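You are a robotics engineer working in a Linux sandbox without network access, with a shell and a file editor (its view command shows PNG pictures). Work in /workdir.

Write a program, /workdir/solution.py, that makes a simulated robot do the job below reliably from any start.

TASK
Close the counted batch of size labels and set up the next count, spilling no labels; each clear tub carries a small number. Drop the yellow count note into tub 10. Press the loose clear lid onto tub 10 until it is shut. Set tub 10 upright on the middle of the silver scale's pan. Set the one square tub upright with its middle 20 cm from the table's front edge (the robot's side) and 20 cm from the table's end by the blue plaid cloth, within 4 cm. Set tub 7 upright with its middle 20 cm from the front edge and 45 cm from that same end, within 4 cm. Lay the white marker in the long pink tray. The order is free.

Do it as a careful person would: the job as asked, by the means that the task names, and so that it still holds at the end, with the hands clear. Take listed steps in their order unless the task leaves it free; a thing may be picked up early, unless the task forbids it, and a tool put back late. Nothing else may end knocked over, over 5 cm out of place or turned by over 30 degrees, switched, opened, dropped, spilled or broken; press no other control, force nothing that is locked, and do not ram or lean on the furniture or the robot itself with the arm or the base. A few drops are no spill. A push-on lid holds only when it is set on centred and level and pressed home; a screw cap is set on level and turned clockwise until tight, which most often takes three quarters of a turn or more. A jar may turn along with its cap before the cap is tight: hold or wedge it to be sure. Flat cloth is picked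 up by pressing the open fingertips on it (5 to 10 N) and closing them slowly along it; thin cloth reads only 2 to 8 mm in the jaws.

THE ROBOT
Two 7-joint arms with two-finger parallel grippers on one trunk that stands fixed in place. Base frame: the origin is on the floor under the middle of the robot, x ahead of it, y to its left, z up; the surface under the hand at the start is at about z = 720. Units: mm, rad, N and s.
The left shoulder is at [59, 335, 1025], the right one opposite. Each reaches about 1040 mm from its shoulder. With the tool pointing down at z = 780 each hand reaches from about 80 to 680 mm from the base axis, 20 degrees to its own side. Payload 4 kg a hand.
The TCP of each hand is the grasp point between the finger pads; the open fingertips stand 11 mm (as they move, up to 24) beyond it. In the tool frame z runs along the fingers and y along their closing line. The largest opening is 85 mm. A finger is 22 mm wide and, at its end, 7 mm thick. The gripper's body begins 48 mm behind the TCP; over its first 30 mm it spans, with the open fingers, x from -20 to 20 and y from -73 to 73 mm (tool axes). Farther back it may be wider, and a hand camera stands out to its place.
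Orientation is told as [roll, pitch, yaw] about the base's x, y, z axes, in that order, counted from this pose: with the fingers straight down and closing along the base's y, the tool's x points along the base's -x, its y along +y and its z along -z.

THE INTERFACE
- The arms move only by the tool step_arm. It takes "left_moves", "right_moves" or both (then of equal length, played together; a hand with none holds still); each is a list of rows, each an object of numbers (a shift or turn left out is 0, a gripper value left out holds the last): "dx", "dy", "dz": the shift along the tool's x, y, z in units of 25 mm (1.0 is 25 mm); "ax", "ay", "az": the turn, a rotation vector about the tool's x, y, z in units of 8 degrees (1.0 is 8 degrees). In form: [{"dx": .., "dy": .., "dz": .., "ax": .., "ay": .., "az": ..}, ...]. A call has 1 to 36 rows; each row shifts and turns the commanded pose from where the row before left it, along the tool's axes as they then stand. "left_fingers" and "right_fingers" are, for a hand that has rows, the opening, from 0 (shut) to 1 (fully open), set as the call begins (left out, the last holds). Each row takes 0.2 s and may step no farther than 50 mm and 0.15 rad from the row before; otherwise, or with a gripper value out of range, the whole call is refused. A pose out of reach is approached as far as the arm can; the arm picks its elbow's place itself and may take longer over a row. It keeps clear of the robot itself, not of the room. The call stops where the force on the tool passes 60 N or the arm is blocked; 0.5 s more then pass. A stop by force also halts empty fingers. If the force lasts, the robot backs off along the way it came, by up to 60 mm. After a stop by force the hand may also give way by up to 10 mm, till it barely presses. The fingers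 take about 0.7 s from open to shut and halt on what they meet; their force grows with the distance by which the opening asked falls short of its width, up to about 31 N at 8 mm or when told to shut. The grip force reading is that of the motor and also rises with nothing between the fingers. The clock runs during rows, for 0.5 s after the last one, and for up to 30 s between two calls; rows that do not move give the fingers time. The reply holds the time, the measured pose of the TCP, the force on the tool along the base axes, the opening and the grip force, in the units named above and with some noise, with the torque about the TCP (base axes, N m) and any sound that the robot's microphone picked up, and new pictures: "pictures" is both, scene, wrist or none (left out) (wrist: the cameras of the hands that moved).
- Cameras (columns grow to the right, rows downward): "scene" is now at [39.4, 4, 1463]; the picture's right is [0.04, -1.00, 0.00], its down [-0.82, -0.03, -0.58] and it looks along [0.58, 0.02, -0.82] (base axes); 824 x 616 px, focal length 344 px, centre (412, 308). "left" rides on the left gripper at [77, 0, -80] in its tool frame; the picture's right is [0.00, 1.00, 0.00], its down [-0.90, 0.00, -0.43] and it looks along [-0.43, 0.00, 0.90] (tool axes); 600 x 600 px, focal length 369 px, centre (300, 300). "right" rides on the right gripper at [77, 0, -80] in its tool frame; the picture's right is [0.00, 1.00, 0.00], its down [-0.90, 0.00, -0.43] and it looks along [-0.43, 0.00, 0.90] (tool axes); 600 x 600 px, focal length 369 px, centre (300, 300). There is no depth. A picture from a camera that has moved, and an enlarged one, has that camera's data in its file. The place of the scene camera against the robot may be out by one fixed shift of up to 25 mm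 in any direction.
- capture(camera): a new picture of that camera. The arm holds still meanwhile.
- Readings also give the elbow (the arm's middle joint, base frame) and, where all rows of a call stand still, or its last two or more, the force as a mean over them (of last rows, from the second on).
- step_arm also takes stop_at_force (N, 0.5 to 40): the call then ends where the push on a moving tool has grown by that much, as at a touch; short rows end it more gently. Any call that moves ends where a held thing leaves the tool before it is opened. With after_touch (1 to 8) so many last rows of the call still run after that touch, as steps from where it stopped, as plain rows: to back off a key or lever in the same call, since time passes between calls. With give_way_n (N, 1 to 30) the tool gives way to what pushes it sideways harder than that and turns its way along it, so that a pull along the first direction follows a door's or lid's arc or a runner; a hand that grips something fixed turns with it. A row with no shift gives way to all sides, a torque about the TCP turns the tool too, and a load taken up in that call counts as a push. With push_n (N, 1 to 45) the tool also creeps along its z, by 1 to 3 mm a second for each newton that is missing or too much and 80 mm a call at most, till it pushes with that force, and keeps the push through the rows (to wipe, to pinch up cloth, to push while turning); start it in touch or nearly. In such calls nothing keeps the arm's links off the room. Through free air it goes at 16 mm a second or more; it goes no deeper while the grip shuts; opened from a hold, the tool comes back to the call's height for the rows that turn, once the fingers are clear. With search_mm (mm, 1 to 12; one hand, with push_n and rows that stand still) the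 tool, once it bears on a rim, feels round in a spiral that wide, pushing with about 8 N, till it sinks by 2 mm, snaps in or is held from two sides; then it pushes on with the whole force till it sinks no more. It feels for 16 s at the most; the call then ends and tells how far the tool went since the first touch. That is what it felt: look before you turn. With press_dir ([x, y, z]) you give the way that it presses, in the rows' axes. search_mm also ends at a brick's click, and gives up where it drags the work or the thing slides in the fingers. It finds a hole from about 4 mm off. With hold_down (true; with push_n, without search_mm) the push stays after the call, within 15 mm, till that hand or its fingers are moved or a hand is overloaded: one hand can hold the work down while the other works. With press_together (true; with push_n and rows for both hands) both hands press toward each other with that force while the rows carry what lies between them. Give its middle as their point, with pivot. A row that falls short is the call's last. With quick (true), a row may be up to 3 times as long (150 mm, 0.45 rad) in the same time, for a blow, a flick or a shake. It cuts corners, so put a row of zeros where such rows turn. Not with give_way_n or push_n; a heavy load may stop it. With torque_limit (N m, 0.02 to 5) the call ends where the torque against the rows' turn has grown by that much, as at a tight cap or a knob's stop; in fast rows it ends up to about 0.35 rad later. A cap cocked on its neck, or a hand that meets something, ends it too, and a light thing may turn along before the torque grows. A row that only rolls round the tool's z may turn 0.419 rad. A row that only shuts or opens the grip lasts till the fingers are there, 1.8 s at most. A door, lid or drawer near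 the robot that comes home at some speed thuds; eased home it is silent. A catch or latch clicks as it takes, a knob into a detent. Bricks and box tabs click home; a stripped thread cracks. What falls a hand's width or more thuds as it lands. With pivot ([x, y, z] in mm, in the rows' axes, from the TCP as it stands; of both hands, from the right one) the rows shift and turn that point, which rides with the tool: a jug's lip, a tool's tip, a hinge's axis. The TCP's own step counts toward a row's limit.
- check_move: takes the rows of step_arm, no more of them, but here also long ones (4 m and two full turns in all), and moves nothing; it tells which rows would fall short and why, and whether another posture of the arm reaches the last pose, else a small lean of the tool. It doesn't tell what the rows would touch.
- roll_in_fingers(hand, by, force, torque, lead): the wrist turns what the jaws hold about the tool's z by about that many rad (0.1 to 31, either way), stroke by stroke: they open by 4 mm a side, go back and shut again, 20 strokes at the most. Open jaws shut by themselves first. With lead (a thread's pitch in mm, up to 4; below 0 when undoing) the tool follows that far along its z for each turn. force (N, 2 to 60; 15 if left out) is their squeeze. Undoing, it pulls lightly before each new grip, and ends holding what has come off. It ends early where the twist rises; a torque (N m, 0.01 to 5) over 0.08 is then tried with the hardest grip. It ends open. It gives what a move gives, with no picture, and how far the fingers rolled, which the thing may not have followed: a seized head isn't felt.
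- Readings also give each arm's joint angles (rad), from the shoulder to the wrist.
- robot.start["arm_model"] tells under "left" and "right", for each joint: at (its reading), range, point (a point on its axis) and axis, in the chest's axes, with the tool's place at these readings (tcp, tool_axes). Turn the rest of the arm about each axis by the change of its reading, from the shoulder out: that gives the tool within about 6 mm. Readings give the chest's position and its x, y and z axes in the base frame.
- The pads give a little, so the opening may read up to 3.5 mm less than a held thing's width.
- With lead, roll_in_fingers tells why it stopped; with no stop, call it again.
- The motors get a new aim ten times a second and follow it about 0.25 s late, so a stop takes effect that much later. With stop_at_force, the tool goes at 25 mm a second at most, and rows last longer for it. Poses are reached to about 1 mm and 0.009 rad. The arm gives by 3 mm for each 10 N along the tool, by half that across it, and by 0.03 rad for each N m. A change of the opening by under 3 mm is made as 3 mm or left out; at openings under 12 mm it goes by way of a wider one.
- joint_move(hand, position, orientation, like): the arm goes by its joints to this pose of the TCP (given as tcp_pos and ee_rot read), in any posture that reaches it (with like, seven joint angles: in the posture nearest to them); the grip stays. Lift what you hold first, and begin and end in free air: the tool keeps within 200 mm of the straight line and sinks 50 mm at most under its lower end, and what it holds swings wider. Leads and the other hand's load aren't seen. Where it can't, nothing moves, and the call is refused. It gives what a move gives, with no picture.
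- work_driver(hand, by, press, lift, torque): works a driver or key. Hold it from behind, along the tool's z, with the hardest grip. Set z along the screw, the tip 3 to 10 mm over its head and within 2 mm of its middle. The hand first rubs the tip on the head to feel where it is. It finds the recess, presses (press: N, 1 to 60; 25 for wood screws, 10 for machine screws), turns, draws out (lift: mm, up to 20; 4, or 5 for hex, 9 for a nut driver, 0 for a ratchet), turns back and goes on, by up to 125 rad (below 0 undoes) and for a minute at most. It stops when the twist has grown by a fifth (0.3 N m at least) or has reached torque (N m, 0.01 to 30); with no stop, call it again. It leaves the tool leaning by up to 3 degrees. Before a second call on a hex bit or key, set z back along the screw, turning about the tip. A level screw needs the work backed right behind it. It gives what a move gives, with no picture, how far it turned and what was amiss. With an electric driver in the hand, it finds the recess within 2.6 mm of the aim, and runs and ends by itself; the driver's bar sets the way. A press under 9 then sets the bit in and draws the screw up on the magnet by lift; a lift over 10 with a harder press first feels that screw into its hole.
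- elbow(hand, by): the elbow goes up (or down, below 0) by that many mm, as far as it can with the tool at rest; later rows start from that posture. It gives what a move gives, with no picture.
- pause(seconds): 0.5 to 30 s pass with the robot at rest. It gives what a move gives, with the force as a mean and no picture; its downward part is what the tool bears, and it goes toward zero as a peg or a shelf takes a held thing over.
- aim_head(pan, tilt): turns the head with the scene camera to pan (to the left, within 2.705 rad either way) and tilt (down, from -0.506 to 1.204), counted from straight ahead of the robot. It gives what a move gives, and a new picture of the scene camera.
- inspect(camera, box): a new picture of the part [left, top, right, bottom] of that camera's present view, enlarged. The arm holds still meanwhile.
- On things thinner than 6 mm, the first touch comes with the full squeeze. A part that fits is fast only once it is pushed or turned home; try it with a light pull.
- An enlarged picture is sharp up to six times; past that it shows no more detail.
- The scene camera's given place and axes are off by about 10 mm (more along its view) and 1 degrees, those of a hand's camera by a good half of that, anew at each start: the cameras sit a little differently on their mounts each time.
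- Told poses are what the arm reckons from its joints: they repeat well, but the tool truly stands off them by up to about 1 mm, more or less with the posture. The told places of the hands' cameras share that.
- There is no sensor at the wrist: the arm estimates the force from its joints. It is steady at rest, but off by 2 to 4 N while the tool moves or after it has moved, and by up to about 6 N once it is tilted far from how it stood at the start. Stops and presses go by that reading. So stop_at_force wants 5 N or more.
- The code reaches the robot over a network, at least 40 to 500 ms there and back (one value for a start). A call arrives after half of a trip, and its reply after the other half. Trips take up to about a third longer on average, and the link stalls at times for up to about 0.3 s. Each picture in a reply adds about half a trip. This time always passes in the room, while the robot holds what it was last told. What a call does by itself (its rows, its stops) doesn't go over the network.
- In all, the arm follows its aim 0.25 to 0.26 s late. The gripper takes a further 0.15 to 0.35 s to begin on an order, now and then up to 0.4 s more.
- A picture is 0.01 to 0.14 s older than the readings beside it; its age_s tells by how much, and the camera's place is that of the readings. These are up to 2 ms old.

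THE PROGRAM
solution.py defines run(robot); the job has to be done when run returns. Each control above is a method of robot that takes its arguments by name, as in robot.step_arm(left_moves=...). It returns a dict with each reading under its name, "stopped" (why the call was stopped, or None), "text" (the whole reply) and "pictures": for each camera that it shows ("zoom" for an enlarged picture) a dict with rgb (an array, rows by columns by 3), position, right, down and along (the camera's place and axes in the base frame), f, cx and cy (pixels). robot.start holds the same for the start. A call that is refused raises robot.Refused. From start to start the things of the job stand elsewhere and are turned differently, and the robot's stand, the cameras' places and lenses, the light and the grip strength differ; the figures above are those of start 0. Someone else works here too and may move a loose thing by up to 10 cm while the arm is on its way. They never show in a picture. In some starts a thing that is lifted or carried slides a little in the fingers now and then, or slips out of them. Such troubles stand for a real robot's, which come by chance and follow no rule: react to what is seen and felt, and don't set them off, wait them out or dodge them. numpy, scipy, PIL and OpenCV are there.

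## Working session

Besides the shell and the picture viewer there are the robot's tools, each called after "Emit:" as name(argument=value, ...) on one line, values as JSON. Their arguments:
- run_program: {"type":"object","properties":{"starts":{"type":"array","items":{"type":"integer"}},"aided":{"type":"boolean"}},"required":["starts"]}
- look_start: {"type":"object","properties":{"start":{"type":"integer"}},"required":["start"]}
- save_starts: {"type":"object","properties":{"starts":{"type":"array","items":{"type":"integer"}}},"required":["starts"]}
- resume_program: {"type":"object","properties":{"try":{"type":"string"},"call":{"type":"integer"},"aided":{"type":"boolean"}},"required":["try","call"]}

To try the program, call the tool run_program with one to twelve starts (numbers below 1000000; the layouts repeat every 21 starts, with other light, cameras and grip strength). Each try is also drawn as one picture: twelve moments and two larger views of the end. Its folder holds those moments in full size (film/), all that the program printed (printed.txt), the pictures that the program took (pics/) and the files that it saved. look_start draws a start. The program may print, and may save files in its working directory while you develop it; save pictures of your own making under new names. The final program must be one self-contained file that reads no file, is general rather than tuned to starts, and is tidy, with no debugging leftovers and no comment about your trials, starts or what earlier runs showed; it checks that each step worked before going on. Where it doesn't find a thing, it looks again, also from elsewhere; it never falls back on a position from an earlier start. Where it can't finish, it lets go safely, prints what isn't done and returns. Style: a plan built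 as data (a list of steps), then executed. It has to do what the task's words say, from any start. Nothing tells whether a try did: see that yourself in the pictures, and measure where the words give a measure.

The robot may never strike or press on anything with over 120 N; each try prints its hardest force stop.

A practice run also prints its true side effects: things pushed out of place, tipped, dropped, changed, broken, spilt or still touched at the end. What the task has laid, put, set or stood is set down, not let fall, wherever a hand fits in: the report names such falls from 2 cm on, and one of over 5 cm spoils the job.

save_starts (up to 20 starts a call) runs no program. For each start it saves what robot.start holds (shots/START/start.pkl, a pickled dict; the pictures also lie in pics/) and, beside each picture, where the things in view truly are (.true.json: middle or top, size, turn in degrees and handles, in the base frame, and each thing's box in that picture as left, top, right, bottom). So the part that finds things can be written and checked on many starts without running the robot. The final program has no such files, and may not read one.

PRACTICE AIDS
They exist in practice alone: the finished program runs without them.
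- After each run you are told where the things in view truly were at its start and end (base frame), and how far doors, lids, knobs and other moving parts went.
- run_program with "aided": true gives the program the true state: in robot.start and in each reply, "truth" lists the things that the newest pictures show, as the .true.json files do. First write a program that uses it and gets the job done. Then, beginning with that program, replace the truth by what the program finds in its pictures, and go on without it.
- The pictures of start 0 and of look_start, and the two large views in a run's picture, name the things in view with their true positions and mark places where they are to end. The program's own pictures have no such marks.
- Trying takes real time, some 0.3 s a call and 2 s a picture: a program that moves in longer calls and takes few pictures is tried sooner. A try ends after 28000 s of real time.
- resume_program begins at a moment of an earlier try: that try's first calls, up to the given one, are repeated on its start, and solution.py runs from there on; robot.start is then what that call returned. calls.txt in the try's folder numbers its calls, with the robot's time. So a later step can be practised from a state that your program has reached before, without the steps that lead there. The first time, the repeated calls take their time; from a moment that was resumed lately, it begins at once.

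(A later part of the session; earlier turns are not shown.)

```bash
cd /workdir && grep -n "^def \|^class \|^    def " solution.py | head -200
```

```text
27:class Trouble(Exception):
31:class Blocked(Trouble):
37:def turn(axis, degrees):
41:def rotvec(matrix):
45:def heading(degrees):
49:def bearing(vector):
53:def wrap(degrees, period=360.0):
57:def norm(vector):
61:def at_height(point, z):
65:def down(yaw):
71:class Pose:
75:    def __matmul__(self, other):
78:    def inverse(self):
81:    def apply(self, points):
84:    def shifted(self, by):
87:    def backed(self, mm):
90:    def toward(self, other, part):
94:    def gap(self, other):
99:    def yaw(self):
103:    def facing(self):
108:    def tilt(self):
112:def level(point, yaw):
116:def tips_at(point, axes):
123:class Kinematics:
128:    def __init__(self, start, side):
138:    def forward(self, joints):
147:    def solve(self, goal, joints, rounds, ease=0.0):
163:    def posture(self, goal):
173:    def margin(self, route):
190:class Link:
193:    def __init__(self, robot):
198:    def __call__(self, control, **arguments):
207:def pale(r, g, b):
211:def bright(r, g, b):
215:def vivid(r, g, b):
219:def yellow(r, g, b):
223:def pink(r, g, b):
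227:def green(r, g, b):
231:def grey(r, g, b):
235:def wooden(r, g, b):
239:def gripper_parts(opening):
249:class View:
252:    def __init__(self, picture, mount=None, tool=None, opening=OPEN):
267:    def pixels(self, points):
271:    def rays(self, pixels):
276:    def sample(self, cue, points):
284:    def differs_from(self, other):
289:    def grain(self, points):
294:def grid(xs, ys, z=0.0):
298:def patch(views, cue, pose, xs, ys):
306:def landmarks(view):
328:def shared_marks(marks_a, marks_b):
337:def crossing(camera_a, rays_a, camera_b, rays_b):
346:def find_mounts(views, owners):
356:    def mounts(x):
359:    def errors(x):
379:class Shape:
394:    def outline(self):
410:    def distance(self, pose, points):
417:    def underside(self):
422:def contrast(shape, sample):
431:def search(shape, views, middle, reach, yaws=(-90, 90), count=4):
474:def edge_offsets(shape, view, pose, slack):
492:def fit(shape, views, pose, free=FLAT, slacks=(4.0, 2.5, 1.6, 1.6)):
514:def support(shape, views, pose):
549:class TableCorner(Shape):
552:    def outline(self):
558:def cloth_side(views):
569:def has_wide_rim(views, pose):
577:def has_whole_rim(shape, views, pose):
590:def vetted(shape, views, pose):
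609:def sticker(shape, end):
615:def read_number(view, frame):
645:def hand_points(opening):
654:def spaced(route, mm, degrees):
663:class Hand:
664:    def __init__(self, link, side):
674:    def pose(self):
680:    def opening(self):
683:    def step(self, rows, opening=None, **options):
693:    def follow(self, route, stride, **options):
706:    def move(self, *route, stride=35, **options):
713:    def settle(self, goal):
718:    def lower(self, goal, early):
729:    def feel(self, expected):
735:    def ease_off(self):
742:    def grip(self, opening):
747:    def rise(self):
756:    def travel(self, goal, opening=OPEN):
768:    def swing(self, goal):
777:    def reaches(self, route, margin=0.15):
783:    def vantage(self, point, distance, yaw=None, ray=-Z, slants=(0, 12, 24, 36)):
800:    def capture(self):
804:    def look(self):
808:    def wait_for_rest(self):
819:    def magnify(self, point, half=45):
826:    def put_back(self):
845:def standing(shape, pose):
850:def match(shape, views, guess, in_sight, loose=False):
867:def match_around(shape, views, known, in_sight):
874:class World:
877:    def __init__(self, robot):
894:    def use(self, hand):
901:    def park(self):
904:    def is_parked(self):
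907:    def hand_for(self, point):
913:    def survey(self):
925:    def take_stock(self):
941:    def has_stock(self):
944:    def candidates(self, shape, views, heights=None):
955:    def leads(self, shape):
963:    def look_at(self, shape, pose, hand=None, aslant=False):
974:    def heights(self, shape):
980:    def is_borne(self, shape, pose):
987:    def examine(self, shape, lead, hand, aslant):
1003:    def locate(self, shape, hand=None):
1018:    def note_place(self, shape, pose):
1025:    def number_on(self, shape, pose):
1046:    def is_still_there(self, shape, hand):
1056:    def confirm(self, shape, hand):
1061:    def let_go(self):
1074:    def room(self, points, apart_from=()):
1079:    def under(self, shape, pose):
1085:    def hand_room(self, route, opening, apart_from=()):
1089:    def on_table(self, from_front, from_end, height=0.0):
1092:    def from_edges(self, point):
1106:class Grip:
1114:def crowding(view, tub, rim):
1124:def place_on_wall(shape, pose, view, side):
1133:def wall_grips(shape, pose, view):
1146:def rim_grips(shape, pose, view):
1154:def barrel_grips(shape, pose, view):
1168:class Carry:
1175:def ways_over(world, shape, goal):
1192:def plan_carry(world, shape, goals):
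1224:def fetch(world, shape, plan):
1249:def release(world, pose, opening):
1257:def see_to_rest(world, shape):
1278:def release_rim(world, pose):
1287:def transfer(world, shape, goals, onto=None):
1303:def stands_at(pose, point, mm):
1312:def note_pinch(world, hand, table, point):
1325:def slide_note(world, hand):
1349:def take_note(world, hand):
1374:def way_to_drop(hand, tub):
1388:def drop_note(world):
1407:def note_is_in_tub(world):
1425:def lid_seats(tub):
1430:def lid_has_snapped(world):
1434:def sight_seat(world, hand, hold, seat):
1455:def set_lid_on(world):
1467:def upright_over(hand, point):
1473:def press_lid(world):
1497:def find_lid(world):
1516:def shut_tub(world):
1529:def tub_is_shut(world):
1535:def pan_middle(world):
1539:def weigh_tub(world):
1544:def tub_is_on_scale(world):
1549:def set_tub(world, shape, from_front, from_end):
1554:def tub_is_set(world, shape, from_front, from_end):
1558:def lay_marker(world):
1566:def marker_is_in_tray(world):
1575:class Step:
1595:def recover(world, words, trouble):
1603:def perform(world, step):
1619:def work_through(world):
1631:def run(robot):
```

```bash
cd /workdir && sed -n 1,30p solution.py; sed -n 640,1105p solution.py
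```

```text
"""Closes the counted batch of size labels in tub 10 and sets up the next count.

The hand cameras survey the table, which also calibrates them, and things are found by their
outlines. The job is the list PLAN at the end of this file: each of its steps has a check that
looks whether its aim holds, and an act that is repeated until it does. Units: mm, degrees, N.
"""
import math
from dataclasses import dataclass, replace
from functools import cache
from itertools import combinations, product

import cv2
import numpy as np
from scipy.optimize import least_squares
from scipy.spatial.distance import cdist
from scipy.spatial.transform import Rotation

X, Y, Z = np.eye(3)
TABLE_Z = 720.0
WORK_MIDDLE, WORK_REACH = np.array([620.0, 0.0, TABLE_Z]), (360, 600)
TRAVEL_Z = 900.0            # the TCP crosses the table at this height or above
TIP = 24.3                  # nearly shut fingertips stand this far beyond the TCP
OPEN = 85.0
FINGERS_DOWN = np.diag([-1.0, 1.0, -1.0])


class Trouble(Exception):
    """A step did not go as meant; the text says what was seen or felt."""


CAMERA = np.array([77.0, 0.0, -80.0])
SIGHT = turn(Y, -15) @ Z    # a line of sight of the hand camera that passes clear of the fingers


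@cache
def hand_points(opening):
    """Points that fill out the fingers, the gripper's body and the camera, in the tool frame."""
    body = np.array(list(product((-38, 38), (-55, 55), (-80, -150))))
    camera = CAMERA + np.array(list(product((-25, 25), (-48, 48), (-30, 16))))
    points = [a + part * (b - a) for corners in gripper_parts(opening) + [body, camera]
              for a, b in combinations(corners, 2) for part in (0, 0.5, 1)]
    return np.unique(np.round(points), axis=0)


def spaced(route, mm, degrees):
    """The poses of a route, filled in to no more than this far apart."""
    poses = [route[0]]
    for a, b in zip(route, route[1:]):
        count = max(1, math.ceil(max(np.divide(a.gap(b), (mm, degrees)))))
        poses += [a.toward(b, (k + 1) / count) for k in range(count)]
    return poses


class Hand:
    def __init__(self, link, side):
        self.link, self.side = link, side
        self.sign = 1 if side == "left" else -1
        self.arm = Kinematics(link.robot.start, side)
        self.shoulder = np.array([59.0, 335.0 * self.sign, 1025.0])
        self.rest = Pose(np.array([400.0, 520.0 * self.sign, 1040.0]), down(90 * self.sign))
        self.mount = None
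        self.taken_at = None        # where the hand closed on what it holds

    @property
    def pose(self):
        readings = self.link.readings
        axes = Rotation.from_euler("xyz", readings[f"{self.side}_ee_rot"]).as_matrix()
        return Pose(np.array(readings[f"{self.side}_tcp_pos"], float), axes @ FINGERS_DOWN)

    @property
    def opening(self):
        return min(max(self.link.readings[f"{self.side}_grip_width"], 0.0), OPEN)

    def step(self, rows, opening=None, **options):
        options[f"{self.side}_moves"] = rows
        if opening is not None:
            options[f"{self.side}_fingers"] = opening / OPEN
        reply = self.link("step_arm", **options)
        if "left the tool" in (reply["stopped"] or ""):
            self.taken_at = None
            raise Trouble(f"what the {self.side} hand held has left its fingers")
        return reply

    def follow(self, route, stride, **options):
        """Moves in straight lines, stride mm to a row; tells why it stopped, or None."""
        poses = spaced([self.pose, *route], stride, min(7.0, max(2.0, stride / 4)))
        steps = [a.inverse() @ b for a, b in zip(poses, poses[1:])]
        rows = [dict(zip(("dx", "dy", "dz", "ax", "ay", "az"),
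                         np.r_[step.p / 25, np.degrees(rotvec(step.R)) / 8].tolist()))
                for step in steps]
        for first in range(0, len(rows), 36):
            stopped = self.step(rows[first:first + 36], **options)["stopped"]
            if stopped:
                return stopped
        return None

    def move(self, *route, stride=35, **options):
        stopped = self.follow(route, stride, **options)
        if stopped:
            raise Trouble(f"the {self.side} hand met something: {stopped}")
        if self.pose.gap(route[-1])[0] > 8:
            raise Trouble(f"the {self.side} hand did not get where it was sent")

    def settle(self, goal):
        for _ in range(3):
            if max(np.divide(self.pose.gap(goal), (0.6, 0.4))) > 1:
                self.move(goal, stride=10)

    def lower(self, goal, early):
        """Goes slowly down to the goal or to a touch, and gives how far above the goal it ended.

        A touch that comes more than early mm too soon is felt for once more."""
        for _ in range(2):
            self.follow([goal], 2.5, stop_at_force=5)
            short = self.pose.p[2] - goal.p[2]
            if short < early:
                break
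        return short

    def feel(self, expected):
        """Brings the fingertips onto the surface that they should meet at about this pose."""
        self.move(expected.shifted(6 * Z), stride=10, stop_at_force=8)
        if not 1.5 < self.lower(expected.shifted(-6 * Z), early=10) < 10:
            raise Trouble(f"the {self.side} hand did not feel the surface where it should be")

    def ease_off(self):
        """Lifts the fingertips off what they press on, by about a millimetre at most."""
        pressed = self.pose.p[2]
        for _ in range(12):
            if self.pose.p[2] < pressed + 0.6:
                self.move(self.pose.shifted(0.8 * Z))

    def grip(self, opening):
        self.step([{}], opening)
        self.step([{}])
        return self.opening

    def rise(self):
        """Draws the hand back along its fingers, and up to the height for travel."""
        here = self.pose
        if here.p[2] < TRAVEL_Z - 5:
            out = here.backed(min(60.0, TRAVEL_Z - here.p[2]))
            routes = [[out, Pose(at_height(out.p, TRAVEL_Z) - inward * heading(bearing(
                out.p - self.shoulder)), out.R)] for inward in (0, 40, 80)]
            self.follow(max(routes, key=lambda route: min(self.arm.margin(route), 0.1)), 35)

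    def travel(self, goal, opening=OPEN):
        """Takes the hand over everything to a pose in free air; what it holds, it keeps."""
        mm, degrees = self.pose.gap(goal)
        low = min(self.pose.p[2], goal.p[2]) < TABLE_Z + 125
        if mm > (30 if low else 150) or degrees > 25 or self.arm.margin([self.pose, goal]) < 0.1:
            self.rise()
            self.swing(Pose(at_height(goal.p, max(goal.p[2], TRAVEL_Z)), goal.R))
        if self.taken_at is None and abs(self.opening - opening) > 3:
            self.step([{}], opening)
        if max(np.divide(self.pose.gap(goal), (3, 2))) > 1:
            self.move(goal)

    def swing(self, goal):
        posture = self.arm.posture(goal)
        angles = Rotation.from_matrix(goal.R @ FINGERS_DOWN).as_euler("xyz")
        like = {} if posture is None else {"like": posture.tolist()}
        reply = self.link("joint_move", hand=self.side, position=goal.p.tolist(),
                          orientation=angles.tolist(), **like)
        if reply["stopped"]:
            raise Trouble(f"the {self.side} arm was stopped: {reply['stopped']}")

    def reaches(self, route, margin=0.15):
        """Whether the arm can come down to the route's first pose and follow it."""
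        first = route[0]
        above = Pose(at_height(first.p, max(first.p[2], TRAVEL_Z)), first.R)
        return self.arm.margin([above, *route]) > margin

    def vantage(self, point, distance, yaw=None, ray=-Z, slants=(0, 12, 24, 36)):
        """A pose within reach in which the camera sees the point, if may be along the ray."""
        yaw = self.pose.facing if yaw is None else yaw
        outward = heading(bearing(point - self.shoulder))
        options = []
        for slant, roll in product(slants, range(0, 360, 20)):
            sight = turn(np.cross(outward, Z), slant) @ ray
            upright = down(roll)
            axes = Rotation.align_vectors([sight], [upright @ SIGHT])[0].as_matrix() @ upright
            pose = Pose(point - distance * sight - axes @ CAMERA, axes)
            cost = slant / 8 + pose.tilt / 12 + abs(wrap(pose.facing - yaw)) / 80
            options.append((cost, pose))
        for _, pose in sorted(options, key=lambda option: option[0]):
            if pose.p[2] > TABLE_Z + 125 and self.reaches([pose], 0.25):
                return pose
        raise Trouble(f"the {self.side} hand cannot get a view of that place")

    def capture(self):
        picture = self.link("capture", camera=self.side)["pictures"][self.side]
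        return picture, self.pose, self.opening

    def look(self):
        picture, tool, opening = self.capture()
        return View(picture, self.mount, tool, opening)

    def wait_for_rest(self):
        """Waits a minute at most for the picture to stay the same; gives it, and whether it did."""
        earlier, same = self.look(), 0
        for _ in range(15):
            self.link("pause", seconds=4)
            view = self.look()
            earlier, same = (view, 0) if view.differs_from(earlier) else (earlier, same + 1)
            if same == 4:
                break
        return [view], same == 4

    def magnify(self, point, half=45):
        """An enlarged view of the place around a point."""
        readings = View(self.link.readings["pictures"][self.side], self.mount)
        column, row = np.clip(readings.pixels(point), half, 600 - half).astype(int).tolist()
        box = [column - half, row - half, column + half, row + half]
        return View(self.link("inspect", camera=self.side, box=box)["pictures"]["zoom"], self.mount)

    def put_back(self):
        """Brings what is held down again where it was taken."""
        if self.taken_at is not None:
            origin, self.taken_at = self.taken_at, None
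            over = Pose(at_height(origin.p, max(self.pose.p[2], origin.p[2] + 15)), origin.R)
            self.follow([over], 15, stop_at_force=8)
            self.lower(Pose(at_height(self.pose.p, origin.p[2]), self.pose.R), early=4)


# ---------------------------------------------------------------- keeping track of the things

THINGS = (NOTE, LID, TUB_10, TUB_7, SQUARE_TUB, SCALE, TRAY, MARKER)
# Looks at the table for each hand: ahead, to its own side, the camera's distance, the hand's yaw.
SURVEY = ((430, 330, 400, 100), (520, 170, 270, 40), (480, 40, 380, 100),
          (620, -50, 270, 140), (740, 90, 360, 180), (720, 340, 380, 170))
CLOSE = 230.0
STRAYS = 320.0              # a tub once seen close is not sought farther than this from there


def standing(shape, pose):
    """The thing's pose if it stands on the table at this place."""
    return level(at_height(pose.p, TABLE_Z + shape.height), pose.yaw)


def match(shape, views, guess, in_sight, loose=False):
    """The outline fitted near the guess, and how well the pictures bear it out.

    in_sight is the part of it that ought to be seen; a loose one may also lean or lie higher."""
    pose = fit(shape, views, guess)
    share, seen = support(shape, views, pose)
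    if loose and shape.band and share < 0.8:
        free = fit(shape, views, pose, LOOSE, (5.0, 4.0, 3.0, 2.0, 1.6, 1.6))
        free_share, free_seen = support(shape, views, free)
        rise = abs(free.p[2] - guess.p[2])
        if free_share > max(share + 0.15, 0.85) and rise < 25:
            flat = level(at_height(free.p, guess.p[2]), free.yaw)
            pose, share, seen = flat if free.tilt < 5 and rise < 7 else free, free_share, free_seen
    pose = vetted(shape, views, pose)
    return pose, 0.0 if pose is None else share * min(1.0, seen / in_sight)


def match_around(shape, views, known, in_sight):
    """The best match for a level thing that may have slid or turned a little."""
    guesses = search(shape, views, known.p, 70, (known.yaw - 44, known.yaw + 44), count=2)
    return max((match(shape, views, guess, in_sight) for guess in (known, *guesses)),
               key=lambda found: found[1])


class World:
    """Both hands, and where the things were last seen."""

    def __init__(self, robot):
        self.link = Link(robot)
        self.hands = [Hand(self.link, "left"), Hand(self.link, "right")]
        self.where = {}
        self.known_at = {}          # where each thing was last seen close, or set down
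        self.carried = None         # the thing in the working hand, and the tool in its frame
        self.grips_tried = []
        self.note_dropped = False
        self.lid_is_on = False      # set on tub 10, as far as has been seen and felt
        self.corner = None          # the table's corner by the cloth, and its pose
        self.table = None
        self.side = 1
        self.working = None
        self.last_view = None
        self.acts = 0
        self.troubles = (Trouble, robot.Refused)

    def use(self, hand):
        """Makes room for this hand."""
        if self.working not in (None, hand):
            self.working.travel(self.working.rest)
        self.working = hand
        return hand

    def park(self):
        self.use(None)

    def is_parked(self):
        return self.working is None

    def hand_for(self, point):
        """The hand at work if the point is not far over on the other side, else the nearer one."""
        if self.working is not None and point[1] * self.working.sign > -80:
            return self.working
        return self.hands[int(point[1] < 0)]

    def survey(self):
        """Views of the whole work place; the first ones also calibrate the hand cameras."""
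        shots = []
        for hand, (ahead, aside, distance, yaw) in product(self.hands, SURVEY):
            point = np.array([ahead, aside * hand.sign, TABLE_Z])
            self.use(hand).travel(hand.vantage(point, distance, yaw * hand.sign))
            shots.append((hand, *hand.capture()))
        if self.hands[0].mount is None:
            self.hands[0].mount, self.hands[1].mount = find_mounts(
                [View(shot[1]) for shot in shots], [self.hands.index(shot[0]) for shot in shots])
        return [View(picture, hand.mount, tool, opening) for hand, picture, tool, opening in shots]

    def take_stock(self):
        for hand in self.hands:
            hand.rise()
            hand.swing(hand.rest)
        views = self.survey()
        self.side = cloth_side(views)
        self.corner = TableCorner("the table", 280, -450 * self.side, 0, 0, wooden)
        front_quarter = np.array([330, 480 * self.side, TABLE_Z])
        guesses = search(self.corner, views, front_quarter, 200, (-20, 20))
        self.table, share = match(self.corner, views, guesses[0], 0.6) if guesses else (None, 0.0)
        if share < 0.4:
            raise Trouble("the table's corner is not to be seen")
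        for shape in THINGS:
            for lead in self.candidates(shape, views, [TABLE_Z + shape.height])[:1]:
                self.where[shape] = lead

    def has_stock(self):
        return bool(self.where)

    def candidates(self, shape, views, heights=None):
        """The places on the table where the thing may be, the clearer and nearer ones first."""
        middles = [at_height(WORK_MIDDLE, z) for z in heights or self.heights(shape)]
        guesses = [guess for middle in middles
                   for guess in search(shape, views, middle, WORK_REACH, count=8)]
        matches = [match(shape, views, guess, in_sight=1.0) for guess in guesses
                   if min(self.from_edges(guess.p)) > -20 and self.is_borne(shape, guess)]
        matches = [(pose, share) for pose, share in matches if share > 0.35]
        matches.sort(key=lambda found: max(norm(found[0].p[:2]), 850) / 1500 - found[1])
        return [pose for pose, _ in matches[:5]]

    def leads(self, shape):
        if shape in self.where:
            yield self.where[shape]
        for lead in self.candidates(shape, self.survey()):
            known = shape.band and shape in self.known_at
            if not known or norm(lead.p - self.where[shape].p) < STRAYS:
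                yield lead

    def look_at(self, shape, pose, hand=None, aslant=False):
        """A close view, from above or aslant; the tray is to lie across the picture."""
        hand = self.use(hand or self.hand_for(pose.p))
        yaw = hand.pose.facing + 120 * aslant
        if shape is TRAY:
            yaw += wrap(pose.yaw + 90 - yaw, 180)
        distance = max(CLOSE, 0.8 * shape.length) + 40 * aslant
        hand.travel(hand.vantage(pose.p, distance, yaw, turn(X, -20 * aslant * hand.sign) @ -Z))
        self.last_view = hand.look()
        return self.last_view

    def heights(self, shape):
        """The heights at which the outline may be: on the table, or where the thing may stand."""
        others = {LID: [LID_ON_TUB], SHUT_TUB: [SCALE.height + SHUT_TUB.height],
                  MARKER: [MARKER_IN_TRAY]}
        return [TABLE_Z + height for height in [shape.height] + others.get(shape, [])]

    def is_borne(self, shape, pose):
        """Whether the height goes with the place: the shut tub stands high only on the scale."""
        if shape is not SHUT_TUB or SCALE not in self.where:
            return True
        over_scale = SCALE.distance(self.where[SCALE], at_height(pose.p, TABLE_Z)) < 0
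        return over_scale == (pose.p[2] > TABLE_Z + shape.height + 8)

    def examine(self, shape, lead, hand, aslant):
        """The thing's pose from a close look near the lead, or None."""
        for _ in range(3):
            views = [self.look_at(shape, lead, hand, aslant)]
            pose, share = match(shape, views, lead, shape.in_sight)
            if share < 0.88:
                guesses = [guess for z in self.heights(shape)
                           for guess in search(shape, views, at_height(lead.p, z), 125, count=2)]
                others = [match(shape, views, guess, shape.in_sight, loose=True)
                          for guess in guesses if self.is_borne(shape, guess)]
                pose, share = max([(pose, share), *others], key=lambda found: found[1])
            if share < 0.5 or norm(pose.p - lead.p) < 30:
                return pose if share > shape.sure else None
            lead = pose
        return None

    def locate(self, shape, hand=None):
        """Where the thing is now; if need be it is sought from other sides and all over."""
        unread = []
        for lead in self.leads(shape):
            pose = self.examine(shape, lead, hand, False) or self.examine(shape, lead, hand, True)
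            number = pose and self.number_on(shape, pose)
            if number == shape.number:
                return self.note_place(shape, pose)
            if pose and not number:
                unread.append(pose)
        if not unread:
            raise Blocked(f"{shape.name} is not to be seen")
        print(f"No number can be read on what looks like {shape.name}.")
        return self.note_place(shape, unread[0])

    def note_place(self, shape, pose):
        if shape is SCALE and shape in self.known_at and pose.gap(self.where[shape])[1] > 90:
            pose = pose @ HALF_TURN     # its display may be covered by now
        self.where[shape] = pose
        self.known_at[shape] = pose.p
        return pose

    def number_on(self, shape, pose):
        """The number on a tub's stickers, unless it was read in this place; None if illegible."""
        unmoved = shape in self.known_at and norm(self.known_at[shape] - pose.p) < 40
        if unmoved or not shape.number:
            return shape.number
        hand, numbers = self.working, []
        frames = [sticker(shape, end) for end in (pose, pose @ HALF_TURN)]
        frames.sort(key=lambda frame: norm(frame.p - hand.shoulder))
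        for aside, frame in product((0, 35, -35), frames):
            ray = (heading(bearing(frame.R[:, 2]) + aside) - 1.1 * Z) / math.hypot(1, 1.1)
            try:
                vantage = hand.vantage(frame.p, 290, ray=ray, slants=(0, 12))
            except Trouble:
                continue
            hand.travel(vantage)
            hand.look()
            numbers += filter(None, [read_number(hand.magnify(frame.p), frame)])
            if shape.number in numbers or len(numbers) > 1:
                break
        return numbers[-1] if numbers else None

    def is_still_there(self, shape, hand):
        """A last look from where the hand is; what is still in its place is noted more exactly."""
        known = self.where[shape]
        pose, share = match(shape, [hand.look()], known, in_sight=0.45, loose=True)
        if (share < shape.sure - 0.1 or norm((pose.p - known.p)[:2]) > 4
                or abs(wrap(pose.yaw - known.yaw)) > 4):
            return False
        self.where[shape] = pose
        return True

    def confirm(self, shape, hand):
        if not self.is_still_there(shape, hand):
            raise Trouble(f"{shape.name} is no longer where it was")
        return self.where[shape]

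    def let_go(self):
        """After a trouble: puts back what is still held, notes where it was left, gets clear."""
        hand, carried, self.carried = self.working, self.carried, None
        if hand is None:
            return
        hand.put_back()
        if carried is not None:
            shape, hold = carried
            self.where[shape] = standing(shape, hand.pose @ hold.inverse())
        if hand.opening < 20:
            hand.grip(hand.opening + 12)
        hand.rise()

    def room(self, points, apart_from=()):
        """How far these points stay from the known things."""
        return min((float(shape.distance(pose, points).min()) for shape, pose in self.where.items()
                    if shape not in (NOTE, *apart_from)), default=math.inf)

    def under(self, shape, pose):
        """The other things that this one touches in that pose."""
        underside = pose.apply(shape.underside())
        return [other for other, place in self.where.items()
                if other is not shape and other.distance(place, underside).min() < 2]

    def hand_room(self, route, opening, apart_from=()):
        swept = [pose.apply(hand_points(opening)) for pose in spaced(route, 25, 10)]
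        return self.room(np.array(swept), apart_from)

    def on_table(self, from_front, from_end, height=0.0):
        return self.table.apply([from_front, -from_end * self.side, height])

    def from_edges(self, point):
        """How far a point lies from the table's front edge, and from its end by the cloth."""
        return self.table.inverse().apply(point)[:2] * (1, -self.side)


# ---------------------------------------------------------------- taking and setting down

HOVER = 110.0
SLIDE = 22.0                # a thing may slide or sag this far down in the fingers
LID_WELL = 3.3              # the lid's sunken middle lies this far under its outline
HEAP = 34.0                 # labels that leave the rim free lie less high over the table


@dataclass
```

```bash
cd /workdir && sed -n 1105,1640p solution.py
```

```text
@dataclass
class Grip:
    hold: Pose              # the tool in the thing's frame
    opening: float          # with which the jaws come up to the thing
    widths: tuple           # what they read once they have it
    cost: float
    feel: bool = False      # the fingertips first feel for the surface under them


def crowding(view, tub, rim):
    """The cost of what shows by a point of the rim: labels inside it, and things outside."""
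    along = np.arange(-16.0, 17)
    inside = view.sample(vivid, (tub @ rim).apply(grid(np.arange(-15.0, -6), along, -7)))
    outside = view.sample(grey, (tub @ rim).apply(grid(np.arange(5.0, 24), along, -7)))
    labels = patch([view], vivid, tub, (-35, 35), (-25, 25))
    shares = np.mean(inside < labels + 0.45), np.mean(outside > 0.68)
    return np.clip(np.subtract(shares, 0.1), 0, 0.4) @ (20, 15)


def place_on_wall(shape, pose, view, side):
    """The cost and the point of one wall's rim that is best: free, near the middle, in front."""
    deep, wide = np.array([shape.length, shape.width])[[side % 2, 1 - side % 2]] / 2
    rims = [level((0, 0, 0), 90 * side) @ level((deep, part * (wide - shape.corner - 14), 0), 0)
            for part in (-1, -0.5, 0, 0.5, 1)]
    return min(((crowding(view, pose, rim) + norm(rim.p) / 10 + (pose.R @ rim.p)[0] / 30, rim.p)
                for rim in rims), key=lambda place: place[0])


def wall_grips(shape, pose, view):
    """An open tub is pinched by a wall, at a place where the view shows room for the fingers.

    The fingertips stay over the labels, and the outer one meets the wall first."""
    places = [place_on_wall(shape, pose, view, side) for side in range(4)]
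    for side, flip, lean in product(range(4), (90, -90), (0, -12, 12, -25, 25)):
        out, (cost, point) = heading(90 * side), places[side]
        axes = turn(np.cross(Z, out), 11) @ turn(out, lean) @ down(90 * side + flip)
        depth = min(19.5, shape.height - HEAP - 11 * abs(axes[2, 0]))
        hold = tips_at(point - 5 * out + depth * axes[:, 2], axes)
        yield Grip(hold, 20, (3, 11), cost + abs(lean) / 15)


def rim_grips(shape, pose, view):
    """The lid, and the tub under it, are pinched by the lid's raised rim, best a long side."""
    for side, flip in product(range(4), (90, -90)):
        half = (shape.length, shape.width)[side % 2] / 2 - 5
        hold = tips_at(half * heading(90 * side) - LID_WELL * Z, down(90 * side + flip))
        yield Grip(hold, 26, (8, 15), half / 3, feel=True)


def barrel_grips(shape, pose, view):
    """The marker is taken across its barrel, with the fingertips just clear of the table."""
    for flip, roll, lean in product((0, 180), (0, -8, 8, -15, 15), (0, -12, 12, -22, 22, -32, 32)):
        axes = turn(X, roll) @ turn(Y, lean) @ down(flip)
        lowest = abs(axes[2, :2]) @ (11, 19)
        tips = 8 * X + axes[:, 2] * (shape.height - lowest) / -axes[2, 2]
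        yield Grip(tips_at(tips, axes), 24, (9.5, 17), abs(roll) / 7 + (lean / 18) ** 2, feel=True)


GRIPS = {TUB_7: wall_grips, SQUARE_TUB: wall_grips, LID: rim_grips, SHUT_TUB: rim_grips,
         MARKER: barrel_grips}


@dataclass
class Carry:
    hand: Hand
    grip: Grip
    way: list               # the thing's poses from over its place to over the goal
    goal: Pose


def ways_over(world, shape, goal):
    """Ways for the thing, each as low as what stands in between allows, with their costs.

    It is best drawn toward the table's front first, out from among its neighbours."""
    start, underside = world.where[shape], shape.underside()
    front = -world.table.R[:, 0]
    pull = min(150.0, (goal.p - start.p) @ front)
    lowest = max(start.p[2] + 18, goal.p[2] + 10)
    for cost, via in [(2, [])] + [(0, [start.shifted(pull * front)])] * int(pull > 30):
        for z in np.arange(lowest, lowest + 100, 4):
            way = [level(at_height(pose.p, z), pose.yaw) for pose in (start, *via, goal)]
            swept = np.array([pose.apply(underside) for pose in spaced(way, 12, 8)])
            if world.room(swept - (SLIDE - 8) * Z, [shape]) > 8:
                yield cost + (z - lowest) / 8 + abs(wrap(goal.yaw - start.yaw)) / 90, way
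                break


def plan_carry(world, shape, goals):
    """The easiest hand, grip, way and goal, such that the arm reaches and the hand hits nothing.

    A grip that has been tried twice gives way to others."""
    start = world.where[shape]
    ways = [(cost + rank / 3, way, goal) for rank, goal in enumerate(goals)
            for cost, way in ways_over(world, shape, goal)]
    options = []
    grips = GRIPS[shape](shape, start, world.last_view)
    for hand, (number, grip) in product(world.hands, enumerate(grips)):
        approach = [(start @ grip.hold).backed(HOVER), start @ grip.hold]
        room = world.hand_room(approach, grip.opening, [shape, *world.under(shape, start)])
        if room > 1 and hand.reaches(approach):
            choice = shape, hand, number
            drawbacks = max(0.0, 12 - room) / 3 + 4 * max(0, world.grips_tried.count(choice) - 1)
            for cost, way, goal in ways:
                stretch = sum(norm((pose @ grip.hold).p - hand.shoulder) for pose in (start, goal))
                twist = abs(wrap(approach[1].facing - hand.rest.facing))
                cost += grip.cost + stretch / 400 + twist / 300 + drawbacks
                options.append((cost, choice, Carry(hand, grip, way, goal)))
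    options.sort(key=lambda option: option[0])
    for least_room, (_, choice, plan) in product((8, 1), options):
        route = [pose @ plan.grip.hold for pose in (start, *plan.way, plan.goal)]
        route = [route[0].backed(HOVER), *route, route[-1].backed(60)]
        apart_from = [shape, *world.under(shape, plan.goal)]
        if (world.hand_room(route[2:], plan.grip.opening, apart_from) > least_room
                and plan.hand.reaches(route)):
            world.grips_tried.append(choice)
            return plan
    raise Blocked(f"no hand can bring {shape.name} to its place")


def fetch(world, shape, plan):
    """Takes the thing and carries it along the way; gives the tool's pose in the thing's frame."""
    hand, grip = world.use(plan.hand), plan.grip
    hand.travel((world.where[shape] @ grip.hold).backed(HOVER), grip.opening)
    pose = world.confirm(shape, hand)
    grasp = pose @ grip.hold
    hand.move(grasp.backed(35))
    if grip.feel:
        hand.feel(grasp)
        hand.move(hand.pose.shifted(0.7 * Z))
    else:
        hand.move(grasp, stride=10, stop_at_force=8)
    hold = pose.inverse() @ hand.pose
    hand.step([{}], grip.widths[1])
    if not grip.widths[0] < hand.grip(0) < grip.widths[1]:
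        raise Trouble(f"the jaws read {hand.opening:.1f} mm on {shape.name}")
    hand.taken_at, world.carried = hand.pose, (shape, hold)
    hand.move(level(at_height(pose.p, plan.way[0].p[2]), pose.yaw) @ hold, stride=8)
    hand.move(*(pose @ hold for pose in plan.way[1:]), stride=20)
    if not grip.widths[0] < hand.opening < grip.widths[1]:
        hand.taken_at = None
        raise Trouble(f"{shape.name} is no longer in the jaws")
    return hold


def release(world, pose, opening):
    """Opens the fingers; the thing is expected in this pose."""
    hand, (shape, _) = world.working, world.carried
    hand.taken_at = world.carried = None
    world.note_place(shape, pose)
    hand.grip(opening)


def see_to_rest(world, shape):
    """Leaves tub 10, or the lid on it, only once it stands still and clear of the fingers.

    As the labels give way under the note, the light tub may slide whenever it has been touched.
    The fingers stay in its way to stop it, then ease off from it to see whether it stays."""
    hand, pose = world.working, world.where[shape]
    clear = pose.inverse() @ hand.pose
    for _ in range(6):
        views, at_rest = hand.wait_for_rest()
        seen, share = match_around(shape, views, pose, in_sight=0.35)
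        if share > 0.4 and max(np.divide(seen.gap(pose), (2.5, 2))) > 1:
            pose = world.note_place(shape, seen)
            now = pose.inverse() @ hand.pose
            turned = now.toward(clear, 10 / max(now.gap(clear)[1], 10))
            hand.move(pose @ Pose(now.p + np.clip(clear.p - now.p, -8, 8), turned.R), stride=3)
        elif at_rest:
            break
    hand.move(hand.pose.shifted(40 * Z), stride=10)
    return pose


def release_rim(world, pose):
    """Lets go of the lid's rim, with one fingertip kept just over the floor of its well."""
    hand, (shape, _) = world.working, world.carried
    release(world, pose, 24)
    hand.lower(hand.pose.shifted(-4 * Z), early=4)
    hand.ease_off()
    see_to_rest(world, shape)


def transfer(world, shape, goals, onto=None):
    """Brings a thing, just seen, to the easiest of these poses that is free."""
    goals = [goal for goal in goals if set(world.under(shape, goal)) <= {onto}]
    if not goals:
        raise Blocked(f"the place for {shape.name} is taken")
    plan = plan_carry(world, shape, goals)
    landing = plan.goal @ fetch(world, shape, plan)
    if plan.hand.lower(landing.shifted(Z), early=4) > SLIDE:
        raise Trouble(f"{shape.name} met something on its way down")
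    if shape is SHUT_TUB:
        release_rim(world, plan.goal)
    else:
        release(world, plan.goal, 19 if shape is MARKER else plan.grip.opening)
        plan.hand.move(plan.hand.pose.backed(30), stride=10)


def stands_at(pose, point, mm):
    return norm((pose.p - point)[:2]) < mm and abs(pose.p[2] - point[2]) < 6 and pose.tilt < 4


# ---------------------------------------------------------------- the note

NOTE_INSET = 6.0            # the note's middle lies this far inside the table's end to be pinched


def note_pinch(world, hand, table, point):
    """The way in to pinch the note where it overhangs the table's end; None if out of reach."""
    out = world.side * table.R[:, 1]
    for skew in (0, 8, 16):
        axes = turn(Z, skew * world.side) @ turn(np.cross(Z, out), 62) @ down(table.yaw + 180)
        beyond = 3 + skew / 5 - (point - table.p) @ out
        pinch = tips_at(at_height(point + beyond * out, TABLE_Z + 2), axes)
        route = [pinch.backed(40).shifted(70 * Z), pinch.backed(40), pinch]
        if hand.reaches(route):
            return route
    return None


def slide_note(world, hand):
    """Slides the note under shut fingertips until it overhangs the table's end."""
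    note, table = world.where[NOTE], world.table
    yaws = sorted(range(45, 240, 15), key=lambda yaw: abs(yaw - 180))
    for spin, from_front, yaw in product((0, 90, -90, 180), (100, 140, 180, 220, 60), yaws):
        goal = level(world.on_table(from_front, NOTE_INSET, NOTE.height),
                     note.yaw + wrap(table.yaw - note.yaw, 90) + spin)
        axes = down(table.yaw + yaw * world.side)
        end = tips_at(world.on_table(from_front, NOTE_INSET + 8), axes)
        route = [(note @ goal.inverse() @ end).backed(HOVER), note @ goal.inverse() @ end, end]
        if (world.hand_room(route, 0) > 5 and hand.reaches(route)
                and note_pinch(world, hand, table, goal.p)):
            break
    else:
        raise Blocked("the note has no free way to the table's end")
    hand.travel(route[0], 0)
    start = world.confirm(NOTE, hand) @ goal.inverse() @ end
    hand.move(start.backed(15))
    hand.feel(start)
    world.where[NOTE] = goal
    hand.follow([Pose(at_height(end.p, hand.pose.p[2]), end.R)], 15, push_n=4)
    hand.follow([hand.pose.backed(30)], 10)


def take_note(world, hand):
    for _ in range(3):
        note = world.locate(NOTE, hand)
        table = fit(world.corner, [world.last_view], world.table)
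        inset = world.side * (table.p - note.p) @ table.R[:, 1]
        route = note_pinch(world, hand, table, note.p)
        if inset < NOTE_INSET + 4 and abs(wrap(note.yaw - table.yaw, 90)) < 15 and route:
            break
        slide_note(world, hand)
    else:
        raise Trouble("the note does not slide to the table's end")
    hand.travel(route[0].shifted(60 * Z), 30)
    hand.move(*route[:2])
    hand.move(route[2], stride=10, stop_at_force=8)
    width = hand.grip(0)
    if not 0.5 < width < 5:
        raise Trouble(f"the jaws read {width:.1f} mm on the note")
    inward = -world.side * table.R[:, 1]
    hand.taken_at = route[2].shifted(100 * inward + 15 * Z)
    world.carried = (NOTE, note.inverse() @ hand.pose)
    hand.move(route[2].shifted(15 * Z), stride=10)
    hand.move(route[2].shifted(100 * inward + 60 * Z), stride=20)
    hand.move(Pose(note.p + 130 * (inward + Z), down(table.yaw + 180)), stride=25)


def way_to_drop(hand, tub):
    """From where the hand is to over the tub, aslant down to near the labels, and upright there.

    Let go like that, the note falls flat onto the labels instead of cutting in between them."""
    ways = []
    for end, flip in product((tub, tub @ HALF_TURN), (90, -90)):
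        drop = end @ tips_at((8, 0, -8.5), turn(Y, 39) @ down(flip))
        inside = end @ tips_at(-15 * Z, down(flip) @ turn(Y, 22))
        over = end @ tips_at(76 * Z, down(flip))
        ways.append([hand.pose, over, drop.shifted(55 * Z), drop, inside])
    ways.sort(key=lambda way: way[0].gap(way[1])[1])
    return max(ways, key=lambda way: min(hand.arm.margin(way), 0.25))


def drop_note(world):
    hand = world.hands[int(world.side < 0)]
    tub = world.locate(TUB_10, hand)
    take_note(world, hand)
    hand.move(way_to_drop(hand, tub)[1], stride=25)
    if not world.is_still_there(TUB_10, hand):
        world.locate(TUB_10, hand)
    tub = world.where[TUB_10]
    _, *approach, drop, inside = way_to_drop(hand, tub)
    hand.move(*approach, stride=25)
    hand.move(drop, stride=10, stop_at_force=8)
    if hand.opening < 0.5:
        hand.taken_at = None
        raise Trouble("the note is no longer in the jaws")
    release(world, standing(NOTE, tub), 18)
    hand.move(inside, stride=10)
    see_to_rest(world, TUB_10)


def note_is_in_tub(world):
    """The note left the fingers over tub 10, and shows in there or else nowhere beside it."""
    tub, note = world.where.get(TUB_10), world.where.get(NOTE)
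    if not world.note_dropped and tub and note and TUB_10.distance(tub, note.p) < 0:
        tub = world.locate(TUB_10)
        floor = tub.apply(grid(np.arange(-70, 70), np.arange(-45, 45), -35))
        if np.sum(world.last_view.sample(yellow, floor) > NOTE_YELLOW) < 60:
            for note in world.candidates(NOTE, world.survey()):
                if TUB_10.distance(tub, note.p) > 0 and world.examine(NOTE, note, None, False):
                    world.where[NOTE] = note
                    return False
        world.note_dropped = True
        del world.where[NOTE]
    return world.note_dropped


# ---------------------------------------------------------------- the lid

def lid_seats(tub):
    seat = level(at_height(tub.p, TABLE_Z + LID_ON_TUB), tub.yaw)
    return [seat, seat @ HALF_TURN]


def lid_has_snapped(world):
    return "snap" in world.link.heard


def sight_seat(world, hand, hold, seat):
    """From a look that shows both the held lid and the tub's rim: the lid's seat, and its hold.

    The lid is held up and aside, so that its own rim does not cover the tub's."""
    by_long_side = abs(hold.p[1]) > abs(hold.p[0])
    aside = (23 if by_long_side else -35) * hold.R[:, 0] + 22 * heading(bearing(hold.p))
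    for height in (45, 50, 55):
        hand.move(seat @ hold.shifted(aside + height * Z), stride=15)
        views = [hand.look()]
        lid = fit(LID, views, hand.pose @ hold.inverse())
        tub, share = match_around(TUB_10, views, world.where[TUB_10], in_sight=0.45)
        if support(LID, views, lid)[0] < 0.6:
            raise Trouble("the lid has shifted in the fingers")
        if share > 0.6:
            world.where[TUB_10] = tub
            expected, seat = seat, min(lid_seats(tub), key=lambda pose: pose.gap(lid)[1])
            if max(np.divide(seat.gap(expected), (8, 5))) < 1:
                return seat, lid.inverse() @ hand.pose
    raise Trouble("tub 10 does not show under the lid where it was")


def set_lid_on(world):
    plan = plan_carry(world, LID, lid_seats(world.where[TUB_10]))
    hand = plan.hand
    seat, hold = sight_seat(world, hand, fetch(world, LID, plan), plan.goal)
    landing = seat @ hold
    hand.move(landing.shifted(25 * Z), landing.shifted(10 * Z), stride=10)
    hand.settle(landing.shifted(10 * Z))
    hand.lower(landing.shifted(Z), early=3)
    world.lid_is_on = True
    release_rim(world, seat)


def upright_over(hand, point):
    """A pose within reach that has the fingertips straight down at the point."""
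    poses = [tips_at(point, down(hand.pose.facing + yaw)) for yaw in (0, 45, -45, 90, -90, 180)]
    return max(poses, key=lambda pose: hand.reaches([pose]))


def press_lid(world):
    """Presses the middle of the lid till it is heard to snap."""
    lid = world.where[LID]
    hand = world.use(world.hand_for(lid.p))
    press = upright_over(hand, lid.p - LID_WELL * Z)
    hand.travel(press.backed(HOVER), 0)
    world.confirm(LID, hand)
    hand.move(press.backed(15))
    hand.feel(press)
    for force in (15, 30, 38):
        hand.step([{}] * 5, push_n=force)
        if lid_has_snapped(world):
            break
    hand.step([{}] * 5, push_n=6)
    hand.ease_off()
    lid = see_to_rest(world, LID)
    if not lid_has_snapped(world):
        world.lid_is_on = False
        world.note_place(TUB_10, standing(TUB_10, lid))
        raise Trouble("the lid did not snap")
    world.where[SHUT_TUB] = standing(SHUT_TUB, lid)
    del world.where[LID], world.where[TUB_10]


def find_lid(world):
    """A lid that was lost on its way may lean on tub 10; the tub is then drawn from under it."""
    try:
        return world.locate(LID)
    except Blocked:
        if LID not in world.known_at or norm(world.where[LID].p - world.where[TUB_10].p) > 160:
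            raise
    tub, hand = world.locate(TUB_10), world.working
    away = heading(bearing(tub.p - world.known_at[LID]))
    reach = min((55, 28) / (abs(away @ tub.R[:, :2]) + 1e-9))
    inside = upright_over(hand, tub.p + reach * away - 15 * Z)
    hand.travel(inside.backed(HOVER), 0)
    hand.move(inside.backed(50))
    hand.move(inside, inside.shifted(95 * away), stride=10, stop_at_force=8)
    world.note_place(TUB_10, tub.shifted(80 * away))
    hand.rise()
    return world.locate(LID)


def shut_tub(world):
    lid = find_lid(world)
    if not (world.lid_is_on or lid_has_snapped(world)):
        if lid.p[2] < TABLE_Z + 30:
            world.locate(TUB_10)
        set_lid_on(world)
        lid = world.locate(LID)
    if abs(lid.p[2] - TABLE_Z - LID_ON_TUB) > 6 or lid.tilt > 4:
        world.lid_is_on = False
        raise Trouble("the lid does not lie level on the tub's rim")
    press_lid(world)


def tub_is_shut(world):
    return SHUT_TUB in world.where


# ---------------------------------------------------------------- the other steps

def pan_middle(world):
    return world.where[SCALE].apply([-18, 0, SHUT_TUB.height])


def weigh_tub(world):
    goals = [level(pan_middle(world), world.where[SCALE].yaw + yaw) for yaw in (0, 180, 90, 270)]
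    transfer(world, SHUT_TUB, goals, SCALE)


def tub_is_on_scale(world):
    world.locate(SCALE)
    return stands_at(world.locate(SHUT_TUB), pan_middle(world), 10)


def set_tub(world, shape, from_front, from_end):
    point = world.on_table(from_front, from_end, shape.height)
    transfer(world, shape, [level(point, world.where[shape].yaw + yaw) for yaw in (0, 30, -30)])


def tub_is_set(world, shape, from_front, from_end):
    return stands_at(world.locate(shape), world.on_table(from_front, from_end, shape.height), 18)


def lay_marker(world):
    tray = world.where[TRAY]
    places = [level((along, 0, MARKER_IN_TRAY - TRAY.height), yaw)
              for along in (0, 40, -40, 80, -80) for yaw in (0, 180)]
    goals = [tray @ place @ level((-MARKER.beyond[0] / 2, 0, 0), 0) for place in places]
    transfer(world, MARKER, goals, TRAY)


def marker_is_in_tray(world):
    tray = world.locate(TRAY)
    marker = tray.inverse() @ world.locate(MARKER)
    return bool(np.all(abs(marker.apply([[-52, 0, 0], [77, 0, 0]])[:, :2]) < (205, 13)))


# ---------------------------------------------------------------- the plan

@dataclass
class Step:
    words: str
    act: object
    check: object           # looks, and tells whether the step's aim holds
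    arguments: tuple = ()
    needs: object = None    # the act of a step that has to be done before


PLAN = [
    Step("lay the marker in the tray", lay_marker, marker_is_in_tray),
    Step("drop the note into tub 10", drop_note, note_is_in_tub),
    Step("press the lid onto tub 10", shut_tub, tub_is_shut, needs=drop_note),
    Step("set tub 10 on the scale", weigh_tub, tub_is_on_scale, needs=shut_tub),
    Step("set the square tub in its place", set_tub, tub_is_set, (SQUARE_TUB, 200, 200)),
    Step("set tub 7 in its place", set_tub, tub_is_set, (TUB_7, 200, 450)),
]
TRIES = 4                   # at one step, before the next is taken up
ROUNDS = 3                  # through the plan; the last one finds nothing left to do


def recover(world, words, trouble):
    print(f"{words}: {trouble}")
    try:
        world.let_go()
    except world.troubles as further:
        print(f"{words}: {further}")


def perform(world, step):
    """Looks whether the step's aim holds and acts till it does; tells whether it holds."""
    for tries_left in range(TRIES, -1, -1):
        try:
            if step.check(world, *step.arguments):
                return True
            if tries_left:
                world.acts += 1
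                step.act(world, *step.arguments)
        except world.troubles as trouble:
            recover(world, step.words, trouble)
            if isinstance(trouble, Blocked):
                break
    return False


def work_through(world):
    """Goes through the plan until a round needs no act; gives the steps that are not done."""
    for _ in range(ROUNDS):
        undone, acts_before = [], world.acts
        for step in PLAN:
            if step.needs in [other.act for other in undone] or not perform(world, step):
                undone.append(step)
        if world.acts == acts_before:
            break
    return undone


def run(robot):
    world = World(robot)
    stock = Step("look over the table", World.take_stock, World.has_stock)
    undone = work_through(world) if perform(world, stock) else PLAN
    perform(world, Step("take the hands away", World.park, World.is_parked))
    for step in undone:
        print(f"Not done: {step.words}.")
    if not undone:
        print("All steps are done.")
```

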